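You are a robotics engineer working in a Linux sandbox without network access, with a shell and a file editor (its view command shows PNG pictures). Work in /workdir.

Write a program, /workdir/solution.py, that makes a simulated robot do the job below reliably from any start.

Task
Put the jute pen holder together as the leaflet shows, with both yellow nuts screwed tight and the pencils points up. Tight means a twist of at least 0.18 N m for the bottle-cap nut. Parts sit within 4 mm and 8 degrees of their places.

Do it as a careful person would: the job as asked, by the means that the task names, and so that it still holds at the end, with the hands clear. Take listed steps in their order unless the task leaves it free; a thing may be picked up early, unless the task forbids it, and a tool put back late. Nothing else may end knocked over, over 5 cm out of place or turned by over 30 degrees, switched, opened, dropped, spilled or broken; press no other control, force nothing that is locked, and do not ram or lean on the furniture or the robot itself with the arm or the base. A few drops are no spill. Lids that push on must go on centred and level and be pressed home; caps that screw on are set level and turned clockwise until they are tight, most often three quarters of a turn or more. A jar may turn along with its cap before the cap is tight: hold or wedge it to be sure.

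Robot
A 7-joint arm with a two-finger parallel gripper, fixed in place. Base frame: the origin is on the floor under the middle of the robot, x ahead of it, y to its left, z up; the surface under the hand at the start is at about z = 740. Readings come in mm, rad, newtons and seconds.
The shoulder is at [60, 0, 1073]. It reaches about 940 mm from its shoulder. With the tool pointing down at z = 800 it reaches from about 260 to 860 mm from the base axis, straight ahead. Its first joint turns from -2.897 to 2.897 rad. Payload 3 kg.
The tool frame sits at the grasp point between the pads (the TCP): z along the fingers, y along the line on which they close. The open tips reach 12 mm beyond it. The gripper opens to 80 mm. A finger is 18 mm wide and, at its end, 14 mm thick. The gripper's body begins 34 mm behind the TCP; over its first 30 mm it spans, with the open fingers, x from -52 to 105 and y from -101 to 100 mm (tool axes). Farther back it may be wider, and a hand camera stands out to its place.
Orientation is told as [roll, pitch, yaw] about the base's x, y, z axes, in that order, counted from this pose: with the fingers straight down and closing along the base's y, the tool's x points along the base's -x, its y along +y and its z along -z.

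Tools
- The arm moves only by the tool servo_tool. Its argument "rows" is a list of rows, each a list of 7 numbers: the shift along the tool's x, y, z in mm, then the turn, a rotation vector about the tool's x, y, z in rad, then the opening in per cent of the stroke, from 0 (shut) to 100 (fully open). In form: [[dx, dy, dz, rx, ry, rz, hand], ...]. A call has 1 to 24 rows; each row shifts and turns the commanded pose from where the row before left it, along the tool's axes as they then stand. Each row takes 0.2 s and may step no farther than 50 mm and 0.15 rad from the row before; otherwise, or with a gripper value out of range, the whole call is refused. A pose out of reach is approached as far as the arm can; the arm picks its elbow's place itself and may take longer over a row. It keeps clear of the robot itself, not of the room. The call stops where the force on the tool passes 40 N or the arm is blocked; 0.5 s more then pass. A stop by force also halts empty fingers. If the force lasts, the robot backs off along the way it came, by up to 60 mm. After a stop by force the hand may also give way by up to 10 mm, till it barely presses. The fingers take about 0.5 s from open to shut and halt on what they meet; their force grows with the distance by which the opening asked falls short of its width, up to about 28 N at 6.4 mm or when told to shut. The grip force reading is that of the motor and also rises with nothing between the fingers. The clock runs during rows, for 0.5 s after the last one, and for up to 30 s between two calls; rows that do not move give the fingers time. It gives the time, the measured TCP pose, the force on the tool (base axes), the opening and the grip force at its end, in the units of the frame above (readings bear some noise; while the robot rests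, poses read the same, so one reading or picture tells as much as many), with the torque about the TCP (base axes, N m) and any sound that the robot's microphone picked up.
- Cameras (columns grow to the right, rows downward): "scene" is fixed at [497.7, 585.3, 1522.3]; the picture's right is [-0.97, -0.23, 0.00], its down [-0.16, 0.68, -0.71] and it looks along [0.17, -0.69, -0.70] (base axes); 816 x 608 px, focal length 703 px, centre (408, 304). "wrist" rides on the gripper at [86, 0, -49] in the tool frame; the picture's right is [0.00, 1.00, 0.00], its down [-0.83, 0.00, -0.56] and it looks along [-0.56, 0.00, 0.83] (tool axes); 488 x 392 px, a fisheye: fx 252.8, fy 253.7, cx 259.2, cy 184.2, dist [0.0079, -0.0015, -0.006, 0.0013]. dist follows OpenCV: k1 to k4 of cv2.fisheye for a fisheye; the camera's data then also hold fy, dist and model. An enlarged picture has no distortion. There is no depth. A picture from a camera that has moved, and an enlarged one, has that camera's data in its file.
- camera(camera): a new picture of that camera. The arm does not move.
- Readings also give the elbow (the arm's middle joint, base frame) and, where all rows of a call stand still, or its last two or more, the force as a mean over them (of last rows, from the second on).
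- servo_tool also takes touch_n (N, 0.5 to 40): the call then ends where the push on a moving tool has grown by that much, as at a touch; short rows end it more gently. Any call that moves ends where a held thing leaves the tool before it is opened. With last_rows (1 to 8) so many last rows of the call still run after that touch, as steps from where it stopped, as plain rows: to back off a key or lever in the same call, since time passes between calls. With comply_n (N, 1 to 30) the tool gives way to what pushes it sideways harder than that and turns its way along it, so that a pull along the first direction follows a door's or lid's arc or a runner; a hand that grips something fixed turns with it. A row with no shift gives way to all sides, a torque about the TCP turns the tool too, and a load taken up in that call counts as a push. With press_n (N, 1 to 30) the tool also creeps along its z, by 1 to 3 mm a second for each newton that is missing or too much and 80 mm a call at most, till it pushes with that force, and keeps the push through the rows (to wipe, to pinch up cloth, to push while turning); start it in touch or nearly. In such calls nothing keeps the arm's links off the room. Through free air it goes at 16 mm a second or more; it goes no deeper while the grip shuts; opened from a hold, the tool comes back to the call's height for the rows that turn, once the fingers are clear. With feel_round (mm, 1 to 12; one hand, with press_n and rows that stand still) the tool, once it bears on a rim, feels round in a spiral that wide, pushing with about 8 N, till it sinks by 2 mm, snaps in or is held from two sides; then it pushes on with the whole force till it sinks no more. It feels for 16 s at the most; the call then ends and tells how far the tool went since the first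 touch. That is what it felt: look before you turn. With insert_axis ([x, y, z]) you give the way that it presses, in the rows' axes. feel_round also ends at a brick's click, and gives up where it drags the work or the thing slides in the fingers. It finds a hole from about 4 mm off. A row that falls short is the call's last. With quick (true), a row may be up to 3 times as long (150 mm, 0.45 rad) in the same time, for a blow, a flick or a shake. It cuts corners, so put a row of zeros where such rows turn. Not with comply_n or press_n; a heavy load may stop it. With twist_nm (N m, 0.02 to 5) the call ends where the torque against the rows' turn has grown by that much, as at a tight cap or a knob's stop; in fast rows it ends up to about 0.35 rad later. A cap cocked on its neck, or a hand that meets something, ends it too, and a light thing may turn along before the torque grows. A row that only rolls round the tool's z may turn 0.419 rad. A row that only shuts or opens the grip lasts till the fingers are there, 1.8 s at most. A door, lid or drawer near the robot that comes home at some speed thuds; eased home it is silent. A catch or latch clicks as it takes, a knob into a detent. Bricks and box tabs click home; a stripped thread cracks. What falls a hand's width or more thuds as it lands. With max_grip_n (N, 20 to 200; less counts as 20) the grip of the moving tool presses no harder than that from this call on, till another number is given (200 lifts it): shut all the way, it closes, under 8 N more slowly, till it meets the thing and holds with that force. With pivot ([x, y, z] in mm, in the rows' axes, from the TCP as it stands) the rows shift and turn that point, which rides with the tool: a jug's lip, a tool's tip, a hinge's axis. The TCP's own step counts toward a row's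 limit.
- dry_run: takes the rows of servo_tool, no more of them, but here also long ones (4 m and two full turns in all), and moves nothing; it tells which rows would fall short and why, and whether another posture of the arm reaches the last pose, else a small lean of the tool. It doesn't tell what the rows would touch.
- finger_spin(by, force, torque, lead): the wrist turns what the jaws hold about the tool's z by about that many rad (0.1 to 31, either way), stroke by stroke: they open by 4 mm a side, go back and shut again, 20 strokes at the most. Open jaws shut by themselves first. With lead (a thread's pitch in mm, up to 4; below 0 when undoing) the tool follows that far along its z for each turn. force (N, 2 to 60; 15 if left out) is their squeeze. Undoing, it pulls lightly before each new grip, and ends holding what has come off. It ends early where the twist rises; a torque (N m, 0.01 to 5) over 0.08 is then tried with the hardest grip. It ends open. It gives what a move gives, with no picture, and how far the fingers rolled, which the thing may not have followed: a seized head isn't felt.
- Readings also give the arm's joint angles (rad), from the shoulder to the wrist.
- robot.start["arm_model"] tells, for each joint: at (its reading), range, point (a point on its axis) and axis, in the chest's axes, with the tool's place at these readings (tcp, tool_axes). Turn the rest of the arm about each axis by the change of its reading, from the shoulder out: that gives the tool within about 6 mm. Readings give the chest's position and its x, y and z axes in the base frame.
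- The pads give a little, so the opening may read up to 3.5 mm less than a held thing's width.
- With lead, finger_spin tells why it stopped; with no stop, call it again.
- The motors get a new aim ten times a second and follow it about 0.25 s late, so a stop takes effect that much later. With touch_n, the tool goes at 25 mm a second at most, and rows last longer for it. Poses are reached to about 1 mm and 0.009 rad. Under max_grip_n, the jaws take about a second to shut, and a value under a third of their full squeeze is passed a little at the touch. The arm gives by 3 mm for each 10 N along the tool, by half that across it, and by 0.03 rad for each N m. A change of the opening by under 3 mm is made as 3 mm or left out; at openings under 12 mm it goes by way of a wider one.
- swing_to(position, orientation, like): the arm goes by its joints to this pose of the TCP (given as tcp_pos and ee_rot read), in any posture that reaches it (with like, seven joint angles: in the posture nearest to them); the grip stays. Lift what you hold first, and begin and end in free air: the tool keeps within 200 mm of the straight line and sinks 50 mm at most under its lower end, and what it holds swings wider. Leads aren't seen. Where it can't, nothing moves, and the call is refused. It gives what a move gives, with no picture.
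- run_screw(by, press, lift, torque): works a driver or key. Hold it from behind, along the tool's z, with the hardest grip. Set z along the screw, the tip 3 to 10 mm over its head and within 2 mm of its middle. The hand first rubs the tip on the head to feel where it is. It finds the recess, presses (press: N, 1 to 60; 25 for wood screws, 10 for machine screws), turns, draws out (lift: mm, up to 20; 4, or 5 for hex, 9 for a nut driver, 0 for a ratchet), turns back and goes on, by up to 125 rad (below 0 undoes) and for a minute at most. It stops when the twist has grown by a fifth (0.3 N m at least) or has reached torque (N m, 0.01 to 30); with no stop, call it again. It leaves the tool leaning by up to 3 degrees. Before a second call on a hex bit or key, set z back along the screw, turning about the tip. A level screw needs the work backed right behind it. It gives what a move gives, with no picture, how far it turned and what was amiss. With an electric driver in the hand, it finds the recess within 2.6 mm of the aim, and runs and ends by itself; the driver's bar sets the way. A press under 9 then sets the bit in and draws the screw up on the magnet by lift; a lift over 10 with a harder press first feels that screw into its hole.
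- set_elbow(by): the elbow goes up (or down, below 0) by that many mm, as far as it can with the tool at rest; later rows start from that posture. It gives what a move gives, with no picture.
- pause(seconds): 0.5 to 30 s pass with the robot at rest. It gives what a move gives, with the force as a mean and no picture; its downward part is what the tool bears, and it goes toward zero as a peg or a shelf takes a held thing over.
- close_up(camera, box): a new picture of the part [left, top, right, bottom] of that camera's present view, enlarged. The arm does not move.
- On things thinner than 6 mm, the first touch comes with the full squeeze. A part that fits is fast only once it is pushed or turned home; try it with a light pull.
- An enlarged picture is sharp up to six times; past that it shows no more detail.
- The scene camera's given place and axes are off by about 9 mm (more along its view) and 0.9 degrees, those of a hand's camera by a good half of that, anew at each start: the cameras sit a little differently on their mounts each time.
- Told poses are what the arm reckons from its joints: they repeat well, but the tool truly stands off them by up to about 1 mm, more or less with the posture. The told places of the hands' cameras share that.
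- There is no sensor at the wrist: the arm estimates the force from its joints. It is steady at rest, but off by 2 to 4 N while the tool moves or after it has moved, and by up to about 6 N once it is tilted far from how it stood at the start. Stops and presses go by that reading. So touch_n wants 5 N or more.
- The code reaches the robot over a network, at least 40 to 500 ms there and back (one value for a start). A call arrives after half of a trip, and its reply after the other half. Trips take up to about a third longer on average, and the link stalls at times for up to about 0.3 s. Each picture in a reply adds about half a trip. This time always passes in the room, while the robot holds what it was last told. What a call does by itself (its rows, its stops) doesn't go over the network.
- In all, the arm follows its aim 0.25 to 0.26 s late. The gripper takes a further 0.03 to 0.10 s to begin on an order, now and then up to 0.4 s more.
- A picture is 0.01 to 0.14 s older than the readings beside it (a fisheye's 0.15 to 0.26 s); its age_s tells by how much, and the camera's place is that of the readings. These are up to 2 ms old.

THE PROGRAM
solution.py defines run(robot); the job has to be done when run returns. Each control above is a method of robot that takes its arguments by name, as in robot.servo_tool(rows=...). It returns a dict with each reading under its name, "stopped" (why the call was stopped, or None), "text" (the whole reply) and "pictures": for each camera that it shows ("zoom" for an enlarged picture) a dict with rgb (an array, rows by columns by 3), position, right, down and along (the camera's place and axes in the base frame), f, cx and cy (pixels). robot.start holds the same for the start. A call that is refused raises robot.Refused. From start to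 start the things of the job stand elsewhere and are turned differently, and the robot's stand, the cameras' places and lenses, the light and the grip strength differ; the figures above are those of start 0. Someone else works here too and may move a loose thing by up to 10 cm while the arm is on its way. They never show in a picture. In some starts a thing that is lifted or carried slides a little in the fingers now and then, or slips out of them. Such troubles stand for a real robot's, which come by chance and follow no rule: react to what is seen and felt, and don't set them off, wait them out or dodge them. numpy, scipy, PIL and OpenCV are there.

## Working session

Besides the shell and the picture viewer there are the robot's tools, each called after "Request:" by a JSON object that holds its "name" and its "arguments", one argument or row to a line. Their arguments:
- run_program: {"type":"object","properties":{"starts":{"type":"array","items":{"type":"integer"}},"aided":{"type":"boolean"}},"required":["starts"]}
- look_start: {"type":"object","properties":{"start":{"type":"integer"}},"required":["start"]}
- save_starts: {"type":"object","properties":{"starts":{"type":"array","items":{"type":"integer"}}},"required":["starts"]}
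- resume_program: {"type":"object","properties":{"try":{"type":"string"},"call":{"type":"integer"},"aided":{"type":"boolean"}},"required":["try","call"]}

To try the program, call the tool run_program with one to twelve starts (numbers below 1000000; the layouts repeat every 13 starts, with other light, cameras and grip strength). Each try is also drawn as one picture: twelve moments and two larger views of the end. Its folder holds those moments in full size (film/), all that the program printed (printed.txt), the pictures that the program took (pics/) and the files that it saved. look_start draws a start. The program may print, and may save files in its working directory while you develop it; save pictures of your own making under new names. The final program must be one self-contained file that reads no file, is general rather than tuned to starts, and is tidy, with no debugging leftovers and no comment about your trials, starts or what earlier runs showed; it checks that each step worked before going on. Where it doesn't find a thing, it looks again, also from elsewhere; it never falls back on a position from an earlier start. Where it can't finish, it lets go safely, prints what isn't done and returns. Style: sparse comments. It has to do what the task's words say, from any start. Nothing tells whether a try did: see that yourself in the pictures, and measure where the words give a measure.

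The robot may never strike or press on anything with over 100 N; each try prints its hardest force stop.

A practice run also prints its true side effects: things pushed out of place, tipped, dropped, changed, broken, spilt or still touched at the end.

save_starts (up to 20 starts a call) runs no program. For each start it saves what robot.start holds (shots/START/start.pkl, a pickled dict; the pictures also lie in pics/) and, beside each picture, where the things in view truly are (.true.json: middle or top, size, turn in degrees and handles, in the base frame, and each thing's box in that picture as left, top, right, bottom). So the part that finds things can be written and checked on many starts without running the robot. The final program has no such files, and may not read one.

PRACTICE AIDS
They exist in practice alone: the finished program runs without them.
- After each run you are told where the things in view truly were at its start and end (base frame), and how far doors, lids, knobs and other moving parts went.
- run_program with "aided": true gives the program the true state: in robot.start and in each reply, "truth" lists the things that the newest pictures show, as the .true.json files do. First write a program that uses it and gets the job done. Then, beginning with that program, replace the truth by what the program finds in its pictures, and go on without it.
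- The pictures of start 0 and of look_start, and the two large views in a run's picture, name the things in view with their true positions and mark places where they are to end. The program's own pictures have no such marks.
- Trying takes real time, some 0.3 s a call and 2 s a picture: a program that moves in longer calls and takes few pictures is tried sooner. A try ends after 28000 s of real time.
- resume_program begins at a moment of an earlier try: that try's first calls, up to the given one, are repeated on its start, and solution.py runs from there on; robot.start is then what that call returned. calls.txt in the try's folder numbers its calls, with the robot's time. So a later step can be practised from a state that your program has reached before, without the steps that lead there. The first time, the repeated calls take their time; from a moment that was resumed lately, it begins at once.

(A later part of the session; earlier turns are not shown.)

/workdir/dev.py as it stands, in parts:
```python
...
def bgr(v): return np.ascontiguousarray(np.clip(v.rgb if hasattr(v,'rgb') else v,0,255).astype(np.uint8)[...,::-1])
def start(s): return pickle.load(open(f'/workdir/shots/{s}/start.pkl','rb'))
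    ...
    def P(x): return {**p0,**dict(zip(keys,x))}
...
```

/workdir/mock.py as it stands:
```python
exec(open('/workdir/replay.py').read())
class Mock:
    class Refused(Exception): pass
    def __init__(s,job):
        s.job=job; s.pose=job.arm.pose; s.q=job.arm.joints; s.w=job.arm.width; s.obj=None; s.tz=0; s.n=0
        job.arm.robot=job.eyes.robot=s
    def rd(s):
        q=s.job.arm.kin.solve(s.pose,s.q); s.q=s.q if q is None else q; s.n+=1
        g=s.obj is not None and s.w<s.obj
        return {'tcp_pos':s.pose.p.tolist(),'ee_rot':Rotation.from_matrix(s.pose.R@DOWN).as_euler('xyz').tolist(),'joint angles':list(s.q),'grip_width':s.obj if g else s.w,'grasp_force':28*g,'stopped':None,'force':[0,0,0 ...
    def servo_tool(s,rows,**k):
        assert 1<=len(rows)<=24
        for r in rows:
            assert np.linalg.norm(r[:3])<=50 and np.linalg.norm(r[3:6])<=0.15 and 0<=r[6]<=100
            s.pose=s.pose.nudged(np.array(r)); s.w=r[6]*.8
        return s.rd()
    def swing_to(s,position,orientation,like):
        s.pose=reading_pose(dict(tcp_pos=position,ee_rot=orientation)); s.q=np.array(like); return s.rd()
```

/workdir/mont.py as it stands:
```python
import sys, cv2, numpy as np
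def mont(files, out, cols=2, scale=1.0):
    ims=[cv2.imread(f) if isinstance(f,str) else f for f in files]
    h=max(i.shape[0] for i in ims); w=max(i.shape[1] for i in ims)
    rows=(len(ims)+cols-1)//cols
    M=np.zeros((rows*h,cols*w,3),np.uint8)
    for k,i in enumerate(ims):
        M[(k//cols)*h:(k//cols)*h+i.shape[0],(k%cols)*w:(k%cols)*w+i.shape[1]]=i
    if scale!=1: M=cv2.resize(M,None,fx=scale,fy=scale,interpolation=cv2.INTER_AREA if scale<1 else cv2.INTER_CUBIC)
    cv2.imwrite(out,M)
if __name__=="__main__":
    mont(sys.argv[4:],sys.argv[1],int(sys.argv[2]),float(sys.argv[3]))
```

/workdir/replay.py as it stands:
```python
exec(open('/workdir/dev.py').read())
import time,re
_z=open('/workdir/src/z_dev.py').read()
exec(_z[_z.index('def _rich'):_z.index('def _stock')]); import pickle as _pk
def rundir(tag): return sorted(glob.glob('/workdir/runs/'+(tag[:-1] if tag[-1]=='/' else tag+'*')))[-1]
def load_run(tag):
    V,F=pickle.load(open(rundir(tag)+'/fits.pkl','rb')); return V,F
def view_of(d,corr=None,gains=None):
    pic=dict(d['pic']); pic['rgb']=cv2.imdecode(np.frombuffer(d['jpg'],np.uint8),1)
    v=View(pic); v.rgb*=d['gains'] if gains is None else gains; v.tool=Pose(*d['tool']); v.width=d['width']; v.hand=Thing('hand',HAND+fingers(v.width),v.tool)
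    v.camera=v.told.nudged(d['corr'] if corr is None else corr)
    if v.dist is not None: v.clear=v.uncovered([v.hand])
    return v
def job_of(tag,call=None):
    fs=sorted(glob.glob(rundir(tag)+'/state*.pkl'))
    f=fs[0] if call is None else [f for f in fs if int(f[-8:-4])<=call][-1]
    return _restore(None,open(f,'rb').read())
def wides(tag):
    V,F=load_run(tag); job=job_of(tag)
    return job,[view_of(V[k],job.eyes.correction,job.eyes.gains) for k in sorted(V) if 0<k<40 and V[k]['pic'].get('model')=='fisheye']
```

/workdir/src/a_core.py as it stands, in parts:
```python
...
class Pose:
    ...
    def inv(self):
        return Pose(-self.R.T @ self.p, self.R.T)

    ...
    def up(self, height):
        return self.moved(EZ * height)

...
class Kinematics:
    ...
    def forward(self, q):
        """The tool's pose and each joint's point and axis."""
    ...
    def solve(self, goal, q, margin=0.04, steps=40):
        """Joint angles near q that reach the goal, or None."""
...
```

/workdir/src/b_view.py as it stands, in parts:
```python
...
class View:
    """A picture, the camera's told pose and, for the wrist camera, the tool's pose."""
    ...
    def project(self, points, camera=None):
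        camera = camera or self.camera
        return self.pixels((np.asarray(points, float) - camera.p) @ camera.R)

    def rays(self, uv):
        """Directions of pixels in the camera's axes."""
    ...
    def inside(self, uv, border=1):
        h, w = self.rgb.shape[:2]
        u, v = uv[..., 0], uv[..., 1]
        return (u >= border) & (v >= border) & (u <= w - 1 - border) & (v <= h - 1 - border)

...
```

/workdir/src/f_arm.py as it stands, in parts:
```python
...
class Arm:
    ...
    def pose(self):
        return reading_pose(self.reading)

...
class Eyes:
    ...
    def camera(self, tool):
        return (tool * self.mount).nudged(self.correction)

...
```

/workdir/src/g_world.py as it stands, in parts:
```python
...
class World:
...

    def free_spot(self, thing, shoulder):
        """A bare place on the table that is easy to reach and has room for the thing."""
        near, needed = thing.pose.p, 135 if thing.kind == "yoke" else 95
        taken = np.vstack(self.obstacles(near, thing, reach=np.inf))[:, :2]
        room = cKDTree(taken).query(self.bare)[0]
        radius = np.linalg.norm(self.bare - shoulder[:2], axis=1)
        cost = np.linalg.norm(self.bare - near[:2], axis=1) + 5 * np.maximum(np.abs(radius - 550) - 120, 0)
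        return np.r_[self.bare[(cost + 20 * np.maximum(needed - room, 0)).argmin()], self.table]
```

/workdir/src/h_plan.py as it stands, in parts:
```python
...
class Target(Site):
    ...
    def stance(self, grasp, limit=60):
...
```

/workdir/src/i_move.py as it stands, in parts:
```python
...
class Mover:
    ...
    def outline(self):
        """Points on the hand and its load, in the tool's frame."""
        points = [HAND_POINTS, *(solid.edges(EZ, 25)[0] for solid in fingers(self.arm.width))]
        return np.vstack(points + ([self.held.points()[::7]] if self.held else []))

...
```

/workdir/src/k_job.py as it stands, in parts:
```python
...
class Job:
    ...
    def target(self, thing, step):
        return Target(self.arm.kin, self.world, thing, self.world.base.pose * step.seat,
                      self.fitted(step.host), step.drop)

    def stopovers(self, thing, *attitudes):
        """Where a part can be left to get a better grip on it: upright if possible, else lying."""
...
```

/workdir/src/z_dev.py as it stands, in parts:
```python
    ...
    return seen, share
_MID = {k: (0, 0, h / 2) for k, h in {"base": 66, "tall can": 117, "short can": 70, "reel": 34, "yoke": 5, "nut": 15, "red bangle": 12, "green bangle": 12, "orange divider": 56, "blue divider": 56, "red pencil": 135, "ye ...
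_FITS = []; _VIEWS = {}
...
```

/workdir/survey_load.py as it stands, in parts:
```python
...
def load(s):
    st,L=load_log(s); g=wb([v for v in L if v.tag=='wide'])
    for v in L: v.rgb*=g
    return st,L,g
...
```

View /workdir/runs/022_start8/film.png

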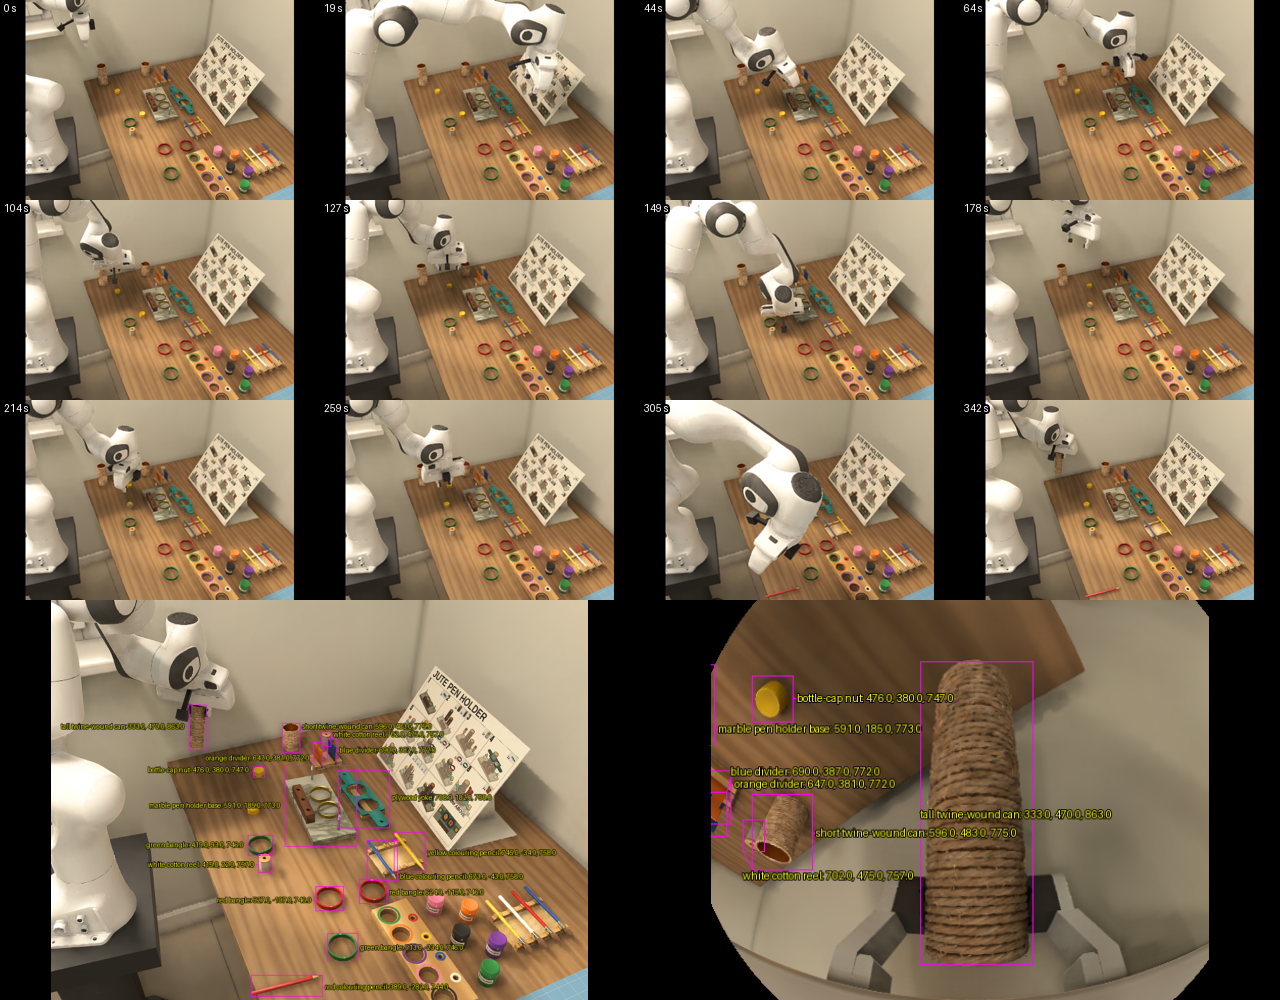

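```bash
cd /workdir && python - <<'E'
exec(open('dev.py').read())
ims=[]
for s in range(13):
    st=start(s); kin=Kinematics(st); v=View(st['pictures']['scene']); pose,P,A=kin.forward(kin.at)
    im=bgr(v)
    def dot(p,c,r=4):
        uv=v.project(p); cv2.circle(im,tuple(int(x) for x in uv),r,c,-1 if r<6 else 1)
    def ball(p,r,c): dot(p,c,int(r*v.f[0]/((p-v.camera.p)@v.camera.R[:,2])))
    for p in np.vstack([np.linspace(P[3],P[5],5),pose([(0,0,-200),(0,0,-265)])]): dot(p,(255,0,0)); ball(p,70,(255,0,0))
    dot(P[5]+A[5]*125,(0,0,255)); dot(P[5]-A[5]*125,(0,160,0))
    uv=v.project(P[5]); print(s,uv.round(),pose.inv()(P[5]).round(),(A[5]@pose.R).round(2))
    if v.inside(uv,-10): ims.append(im)
mont(ims[:6],'v/a.png',3,.7)
E
grep -h "stock table" runs/022_start*/log.txt | cut -c1-80
```

```text
0 [692.   4.] [  83.   28. -207.] [-0.31  0.95 -0.  ]
1 [ 40. -56.] [  84.   26. -207.] [-0.29  0.96  0.  ]
2 [107. -23.] [  78.  -41. -207.] [0.47 0.88 0.  ]
3 [398.  57.] [  86.  -22. -207.] [0.25 0.97 0.  ]
4 [294. 290.] [  87.  -12. -207.] [0.14 0.99 0.  ]
5 [834. 438.] [  60.   64. -207.] [-0.73  0.68  0.  ]
6 [742. 378.] [  73.  -49. -207.] [ 0.55  0.84 -0.  ]
7 [ 35. 132.] [  17.  -86. -207.] [0.98 0.18 0.  ]
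8 [118.  -3.] [  47.  -75. -207.] [0.85 0.53 0.  ]
9 [132. 112.] [  55.  -69. -207.] [0.78 0.62 0.  ]
10 [ 34. 165.] [  65.  -59. -207.] [0.68 0.73 0.  ]
11 [1098.  341.] [  82.   31. -207.] [-0.35  0.94 -0.  ]
12 [343. -53.] [  67.  -57. -207.] [0.64 0.77 0.  ]
[  28   28.1] stock table 740.0 clutter 2509 wall -420.0 corr [-7.73 -1.    4.45
[  53   65.4] stock table 740.6 clutter 1594 wall -420.0 corr [-6.91 -0.39  3.53
[  26   28.6] stock table 740.0 clutter 2190 wall -420.0 corr [-1.75  4.04 -3.69
[  51   65.1] stock table 739.91 clutter 1555 wall -416.0 corr [-1.58  4.77 -3.7
[  24   30.1] stock table 740.0 clutter 1794 wall -416.0 corr [-0.02  0.72  2.73
[  49   69.7] stock table 739.57 clutter 1510 wall -416.0 corr [ 0.59  0.38  2.6
[  22   27.5] stock table 740.0 clutter 4752 wall -420.0 corr [ 3.92  0.04  6.06
[  47   65.3] stock table 739.29 clutter 3490 wall -416.0 corr [ 3.85  1.01  5.6
[  26   36.2] stock table 740.0 clutter 2115 wall -416.0 corr [-2.51 -3.48  0.7 
[  51   82.3] stock table 740.62 clutter 1669 wall -416.0 corr [ -2.15  -4.74   
[  26   28.1] stock table 740.0 clutter 2358 wall -416.0 corr [-0.53 -0.55  3.35
[  51   66.0] stock table 740.05 clutter 1702 wall -416.0 corr [-0.28 -0.31  3.1
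```

View /workdir/v/a.png

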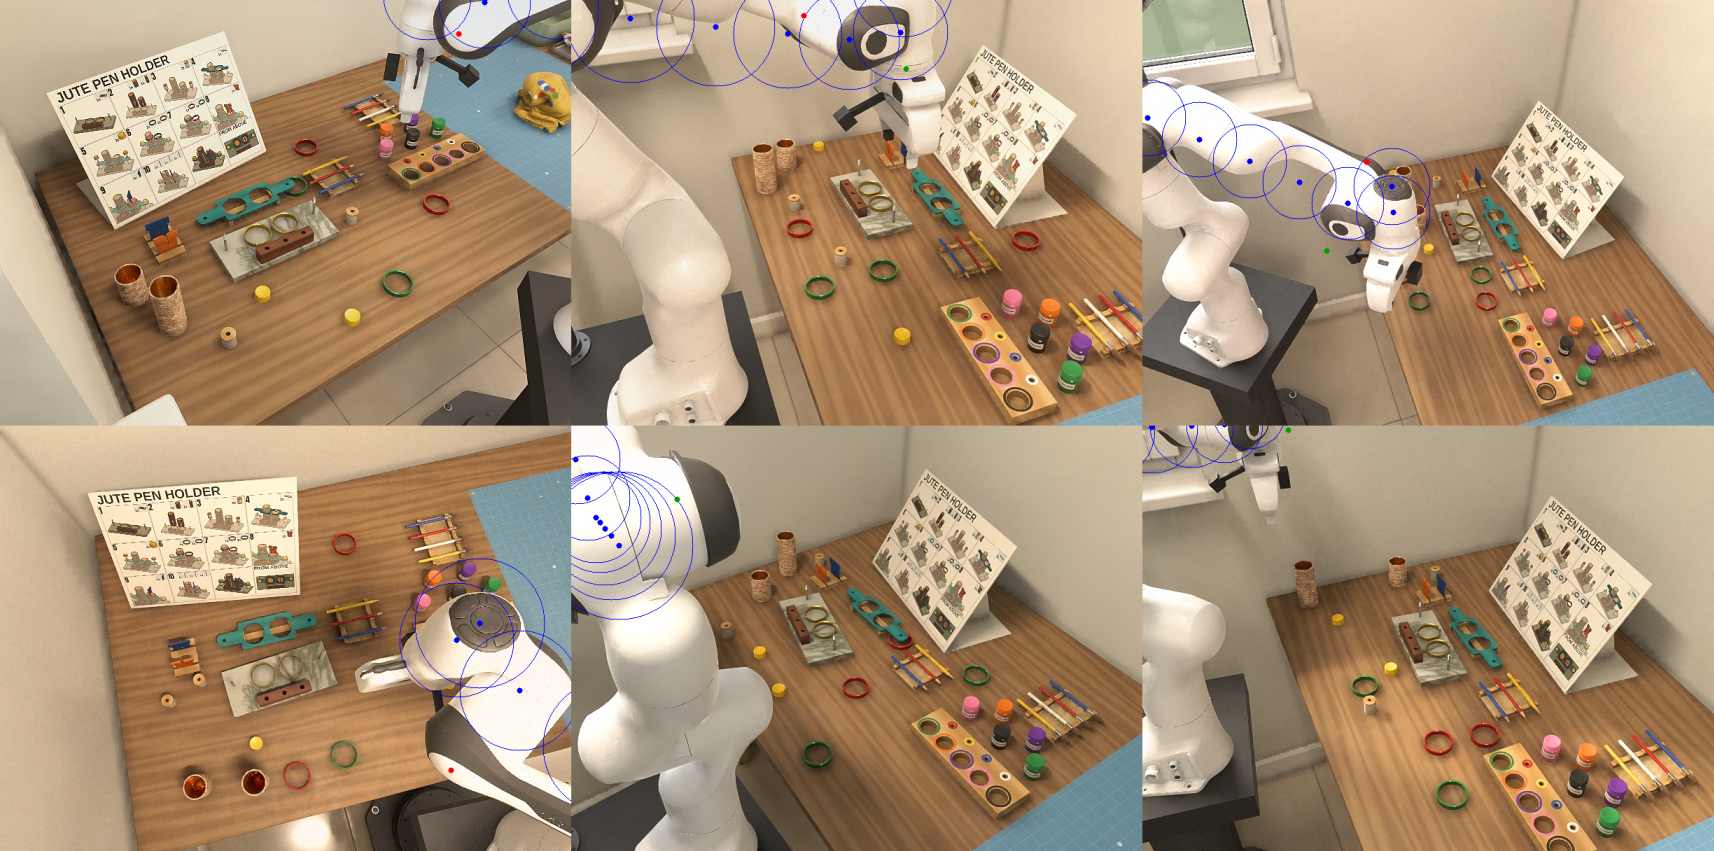

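```bash
cd /workdir && export OMP_NUM_THREADS=1 && cat > t_hit.py <<'E'
exec(open('mock.py').read())
np.set_printoptions(precision=2,suppress=True,linewidth=200)
def rep(job,q):
    pose,P,A=job.arm.kin.forward(q); F=job.scout.frame.inv()
    return f"tcp {F(pose.p).round()} hand u {F(pose(job.mover.outline()))[:,0].min():.0f} wrist {F(P[5]).round()} bulge {F(P[5]+A[5]*85)[0]-48:.0f} elbow {F(P[3]).round()} flange {F(pose((0,0,-265)))[0]-45:.0f} q {q}"
for tag,call,kind in (('022_start8/',205,'tall can'),('022_start6/',185,'reel'),('022_start4/',55,'nut'),('022_start11/',115,'short can')):
    job=job_of(tag,call); m=Mock(job); w=job.world; print('#',tag, 'shoulder',job.scout.frame.inv()(job.arm.kin.shoulder))
    th=min((t for t in w.loose if t.kind==kind),key=lambda t:abs(np.linalg.norm(t.pose.p[:2])-550))
    if kind=='reel': w.loose[-1].pose=Pose((389,631,740))
    legs=[s for s in job.stopovers(th) if s.seat.lean>1]
    leg,plan=next((l,p) for l in legs for p in [job.plan(th,l)] if p)
    st=job.target(th,leg).stance(plan[0])
    print('pick',round(plan[1].cost,1),rep(job,plan[1].joints)); print('put',round(st.cost,1),rep(job,st.joints))
    a=job.arm.kin.solve(plan[1].pose.up(80),plan[1].joints); b=job.arm.kin.solve(st.pose.up(90),st.joints)
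    if a is not None and b is not None:
        for q in np.linspace(a,b,5): print('   ',rep(job,q))
E
python t_hit.py; python - <<'E'
exec(open('/workdir/dev.py').read())
ALL=pickle.load(open('/workdir/layouts.pkl','rb'))
def ray(s,uv):
    v=View(start(s)['pictures']['scene']); T=Pose(*ALL[s]['T']).inv(); d=v.rays(np.array([uv],float))[0]@v.camera.R.T
    return T(v.camera.p),T.R@d
R=[ray(4,((1311-1143)/.7,100/.7)),ray(8,((1236-1143)/.7,(491-426)/.7)),ray(0,(173/.7,397/.7)),ray(3,((672-571)/.7,45/.7))]
for o,d in R: print([ (o+d*(u-o[0])/d[0]).round() for u in (-405,-370,-340)])
E
```

```text
# 022_start8/ shoulder [ 103.08 -665.67  332.85]
pick 0.1 tcp [-311. -331.  103.] hand u -338 wrist [-273. -408.  310.] bulge -354 elbow [ -21. -512.  593.] flange -221 q [ 0.59  0.42  0.53  2.24  1.96 -0.01 -2.34]
put 0.6 tcp [-246. -320.   27.] hand u -338 wrist [-182. -197.  204.] bulge -311 elbow [ -36. -418.  494.] flange -239 q [0.61 0.8  0.06 1.81 0.61 1.41 0.19]
    tcp [-311. -331.  183.] hand u -338 wrist [-224. -448.  353.] bulge -343 elbow [  23. -569.  634.] flange -221 q [ 0.33  0.17  0.79  2.47  1.16  0.05 -1.47]
    tcp [-342. -327.  163.] hand u -376 wrist [-227. -382.  348.] bulge -345 elbow [  16. -532.  618.] flange -238 q [ 0.4   0.28  0.61  2.32  1.02  0.41 -1.04]
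    tcp [-341. -324.  144.] hand u -391 wrist [-219. -316.  333.] bulge -338 elbow [   7. -499.  597.] flange -248 q [ 0.47  0.39  0.43  2.18  0.88  0.78 -0.61]
    tcp [-307. -322.  127.] hand u -381 wrist [-201. -253.  313.] bulge -323 elbow [  -4. -472.  573.] flange -249 q [ 0.54  0.5   0.24  2.03  0.75  1.15 -0.18]
    tcp [-246. -320.  117.] hand u -338 wrist [-177. -197.  292.] bulge -304 elbow [ -16. -449.  547.] flange -239 q [0.6  0.6  0.06 1.89 0.61 1.52 0.25]
# 022_start6/ shoulder [ 434.55 -595.73  332.28]
pick 2.3 tcp [-180.  -90.   34.] hand u -304 wrist [-133. -250.  184.] bulge -157 elbow [ 141. -459.  372.] flange -271 q [ 1.26  1.21 -0.33  1.12 -0.9   0.81 -1.16]
put 10.4 tcp [  17. -251.   33.] hand u -121 wrist [ -35. -296.  248.] bulge -101 elbow [ 203. -456.  516.] flange -183 q [ 1.08  0.72 -0.05  1.82 -0.4   1.14 -3.58]
    tcp [-180.  -90.  114.] hand u -304 wrist [-132. -253.  260.] bulge -161 elbow [ 150. -468.  429.] flange -271 q [ 1.28  1.03 -0.33  1.25 -0.9   0.83 -1.22]
    tcp [-123. -105.  108.] hand u -262 wrist [-106. -252.  278.] bulge -148 elbow [ 168. -462.  464.] flange -253 q [ 1.21  0.91 -0.24  1.4  -0.78  0.95 -1.82]
    tcp [ -72. -141.  106.] hand u -207 wrist [ -83. -259.  297.] bulge -134 elbow [ 189. -459.  498.] flange -232 q [ 1.15  0.78 -0.15  1.55 -0.66  1.06 -2.41]
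    tcp [ -27. -191.  111.] hand u -155 wrist [ -59. -275.  317.] bulge -120 elbow [ 213. -461.  531.] flange -208 q [ 1.08  0.66 -0.06  1.7  -0.54  1.17 -3.01]
    tcp [  16. -250.  123.] hand u -122 wrist [ -35. -298.  337.] bulge -104 elbow [ 239. -468.  560.] flange -183 q [ 1.02  0.54  0.03  1.85 -0.42  1.29 -3.61]
# 022_start4/ shoulder [ 172.27 -804.44  333.81]
pick 3.0 tcp [  33. -244.   19.] hand u 16 wrist [ 149. -306.  201.] bulge 85 elbow [ 204. -535.  516.] flange 200 q [0.46 0.73 0.26 2.02 1.31 0.79 0.55]
put 4.6 tcp [-166. -361.   22.] hand u -291 wrist [-208. -497.  196.] bulge -302 elbow [-132. -785.  452.] flange -341 q [ 2.38  1.03 -0.9   2.05  0.26  0.62  2.04]
    tcp [  33. -244.   99.] hand u 16 wrist [ 152. -316.  276.] bulge 82 elbow [ 198. -577.  566.] flange 200 q [0.46 0.53 0.27 2.11 1.26 0.85 0.68]
    tcp [ -19. -319.   15.] hand u -71 wrist [  56. -339.  226.] bulge -54 elbow [ 102. -565.  544.] flange 79 q [ 0.97  0.62 -0.07  2.11  0.99  0.82  1.01]
    tcp [ -37. -361.  -18.] hand u -135 wrist [ -30. -374.  207.] bulge -162 elbow [   2. -602.  526.] flange -58 q [ 1.48  0.7  -0.4   2.11  0.72  0.79  1.34]
    tcp [ -72. -360.   14.] hand u -192 wrist [-117. -422.  226.] bulge -242 elbow [ -75. -687.  512.] flange -204 q [ 1.99  0.79 -0.73  2.11  0.45  0.76  1.67]
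    tcp [-166. -361.  112.] hand u -291 wrist [-210. -499.  284.] bulge -306 elbow [-106. -807.  505.] flange -342 q [ 2.5   0.88 -1.06  2.11  0.18  0.73  2.  ]
# 022_start11/ shoulder [ 297.47 -595.4   333.09]
pick 0.6 tcp [-272. -272.   56.] hand u -383 wrist [-223. -216.  268.] bulge -334 elbow [  59. -411.  459.] flange -330 q [ 0.8   0.92  0.07  1.37  0.37  1.26 -2.48]
put 1.0 tcp [-283. -364.   27.] hand u -368 wrist [-202. -480.  202.] bulge -171 elbow [  20. -597.  505.] flange -254 q [ 1.59  0.78 -0.38  1.96 -1.69  0.64 -0.66]
    tcp [-272. -272.  136.] hand u -383 wrist [-220. -214.  347.] bulge -329 elbow [  76. -422.  499.] flange -330 q [ 0.8   0.78  0.07  1.4   0.37  1.36 -2.44]
    tcp [-237. -261.  101.] hand u -384 wrist [-237. -293.  323.] bulge -320 elbow [  59. -467.  515.] flange -376 q [ 1.    0.72 -0.05  1.57 -0.13  1.18 -2.04]
    tcp [-242. -256.  108.] hand u -388 wrist [-234. -364.  306.] bulge -274 elbow [  51. -512.  531.] flange -381 q [ 1.21  0.67 -0.17  1.74 -0.63  1.01 -1.64]
    tcp [-270. -291.  122.] hand u -386 wrist [-217. -426.  294.] bulge -215 elbow [  54. -556.  547.] flange -338 q [ 1.41  0.61 -0.29  1.91 -1.12  0.83 -1.24]
    tcp [-283. -364.  117.] hand u -368 wrist [-188. -479.  286.] bulge -162 elbow [  65. -595.  563.] flange -254 q [ 1.62  0.55 -0.41  2.08 -1.62  0.65 -0.84]
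[array([-405., -484.,  280.]), array([-370., -487.,  302.]), array([-340., -489.,  321.])]
[array([-405., -445.,  300.]), array([-370., -448.,  316.]), array([-340., -450.,  329.])]
[array([ -405., -1216.,  1754.]), array([-370., -861., 1067.]), array([-340., -557.,  479.])]
[array([-405., -519.,  327.]), array([-370., -520.,  340.]), array([-340., -520.,  350.])]
```

```bash
cd /workdir && python - <<'E'
import cv2,glob
from mont import mont
a=cv2.imread('runs/022_start6/film.png')[600:]; b=cv2.imread('runs/022_start11/film.png')[400:600]; c=cv2.imread('runs/022_start4/film.png')[200:600]
import numpy as np
cv2.imwrite('v/a.png',np.vstack([a,b,c]))
E
python - <<'E'
import pickle
print(pickle.load(open('/workdir/shots/0/start.pkl','rb'))['arm_model']['range'])
E
```

```text
[[-2.86234, 2.86234], [-1.72788, 1.72788], [-2.86234, 2.86234], [0.10472, 3.03687], [-2.86234, 2.86234], [-0.57596, 3.12414], [-3.64774, 2.07694]]
```

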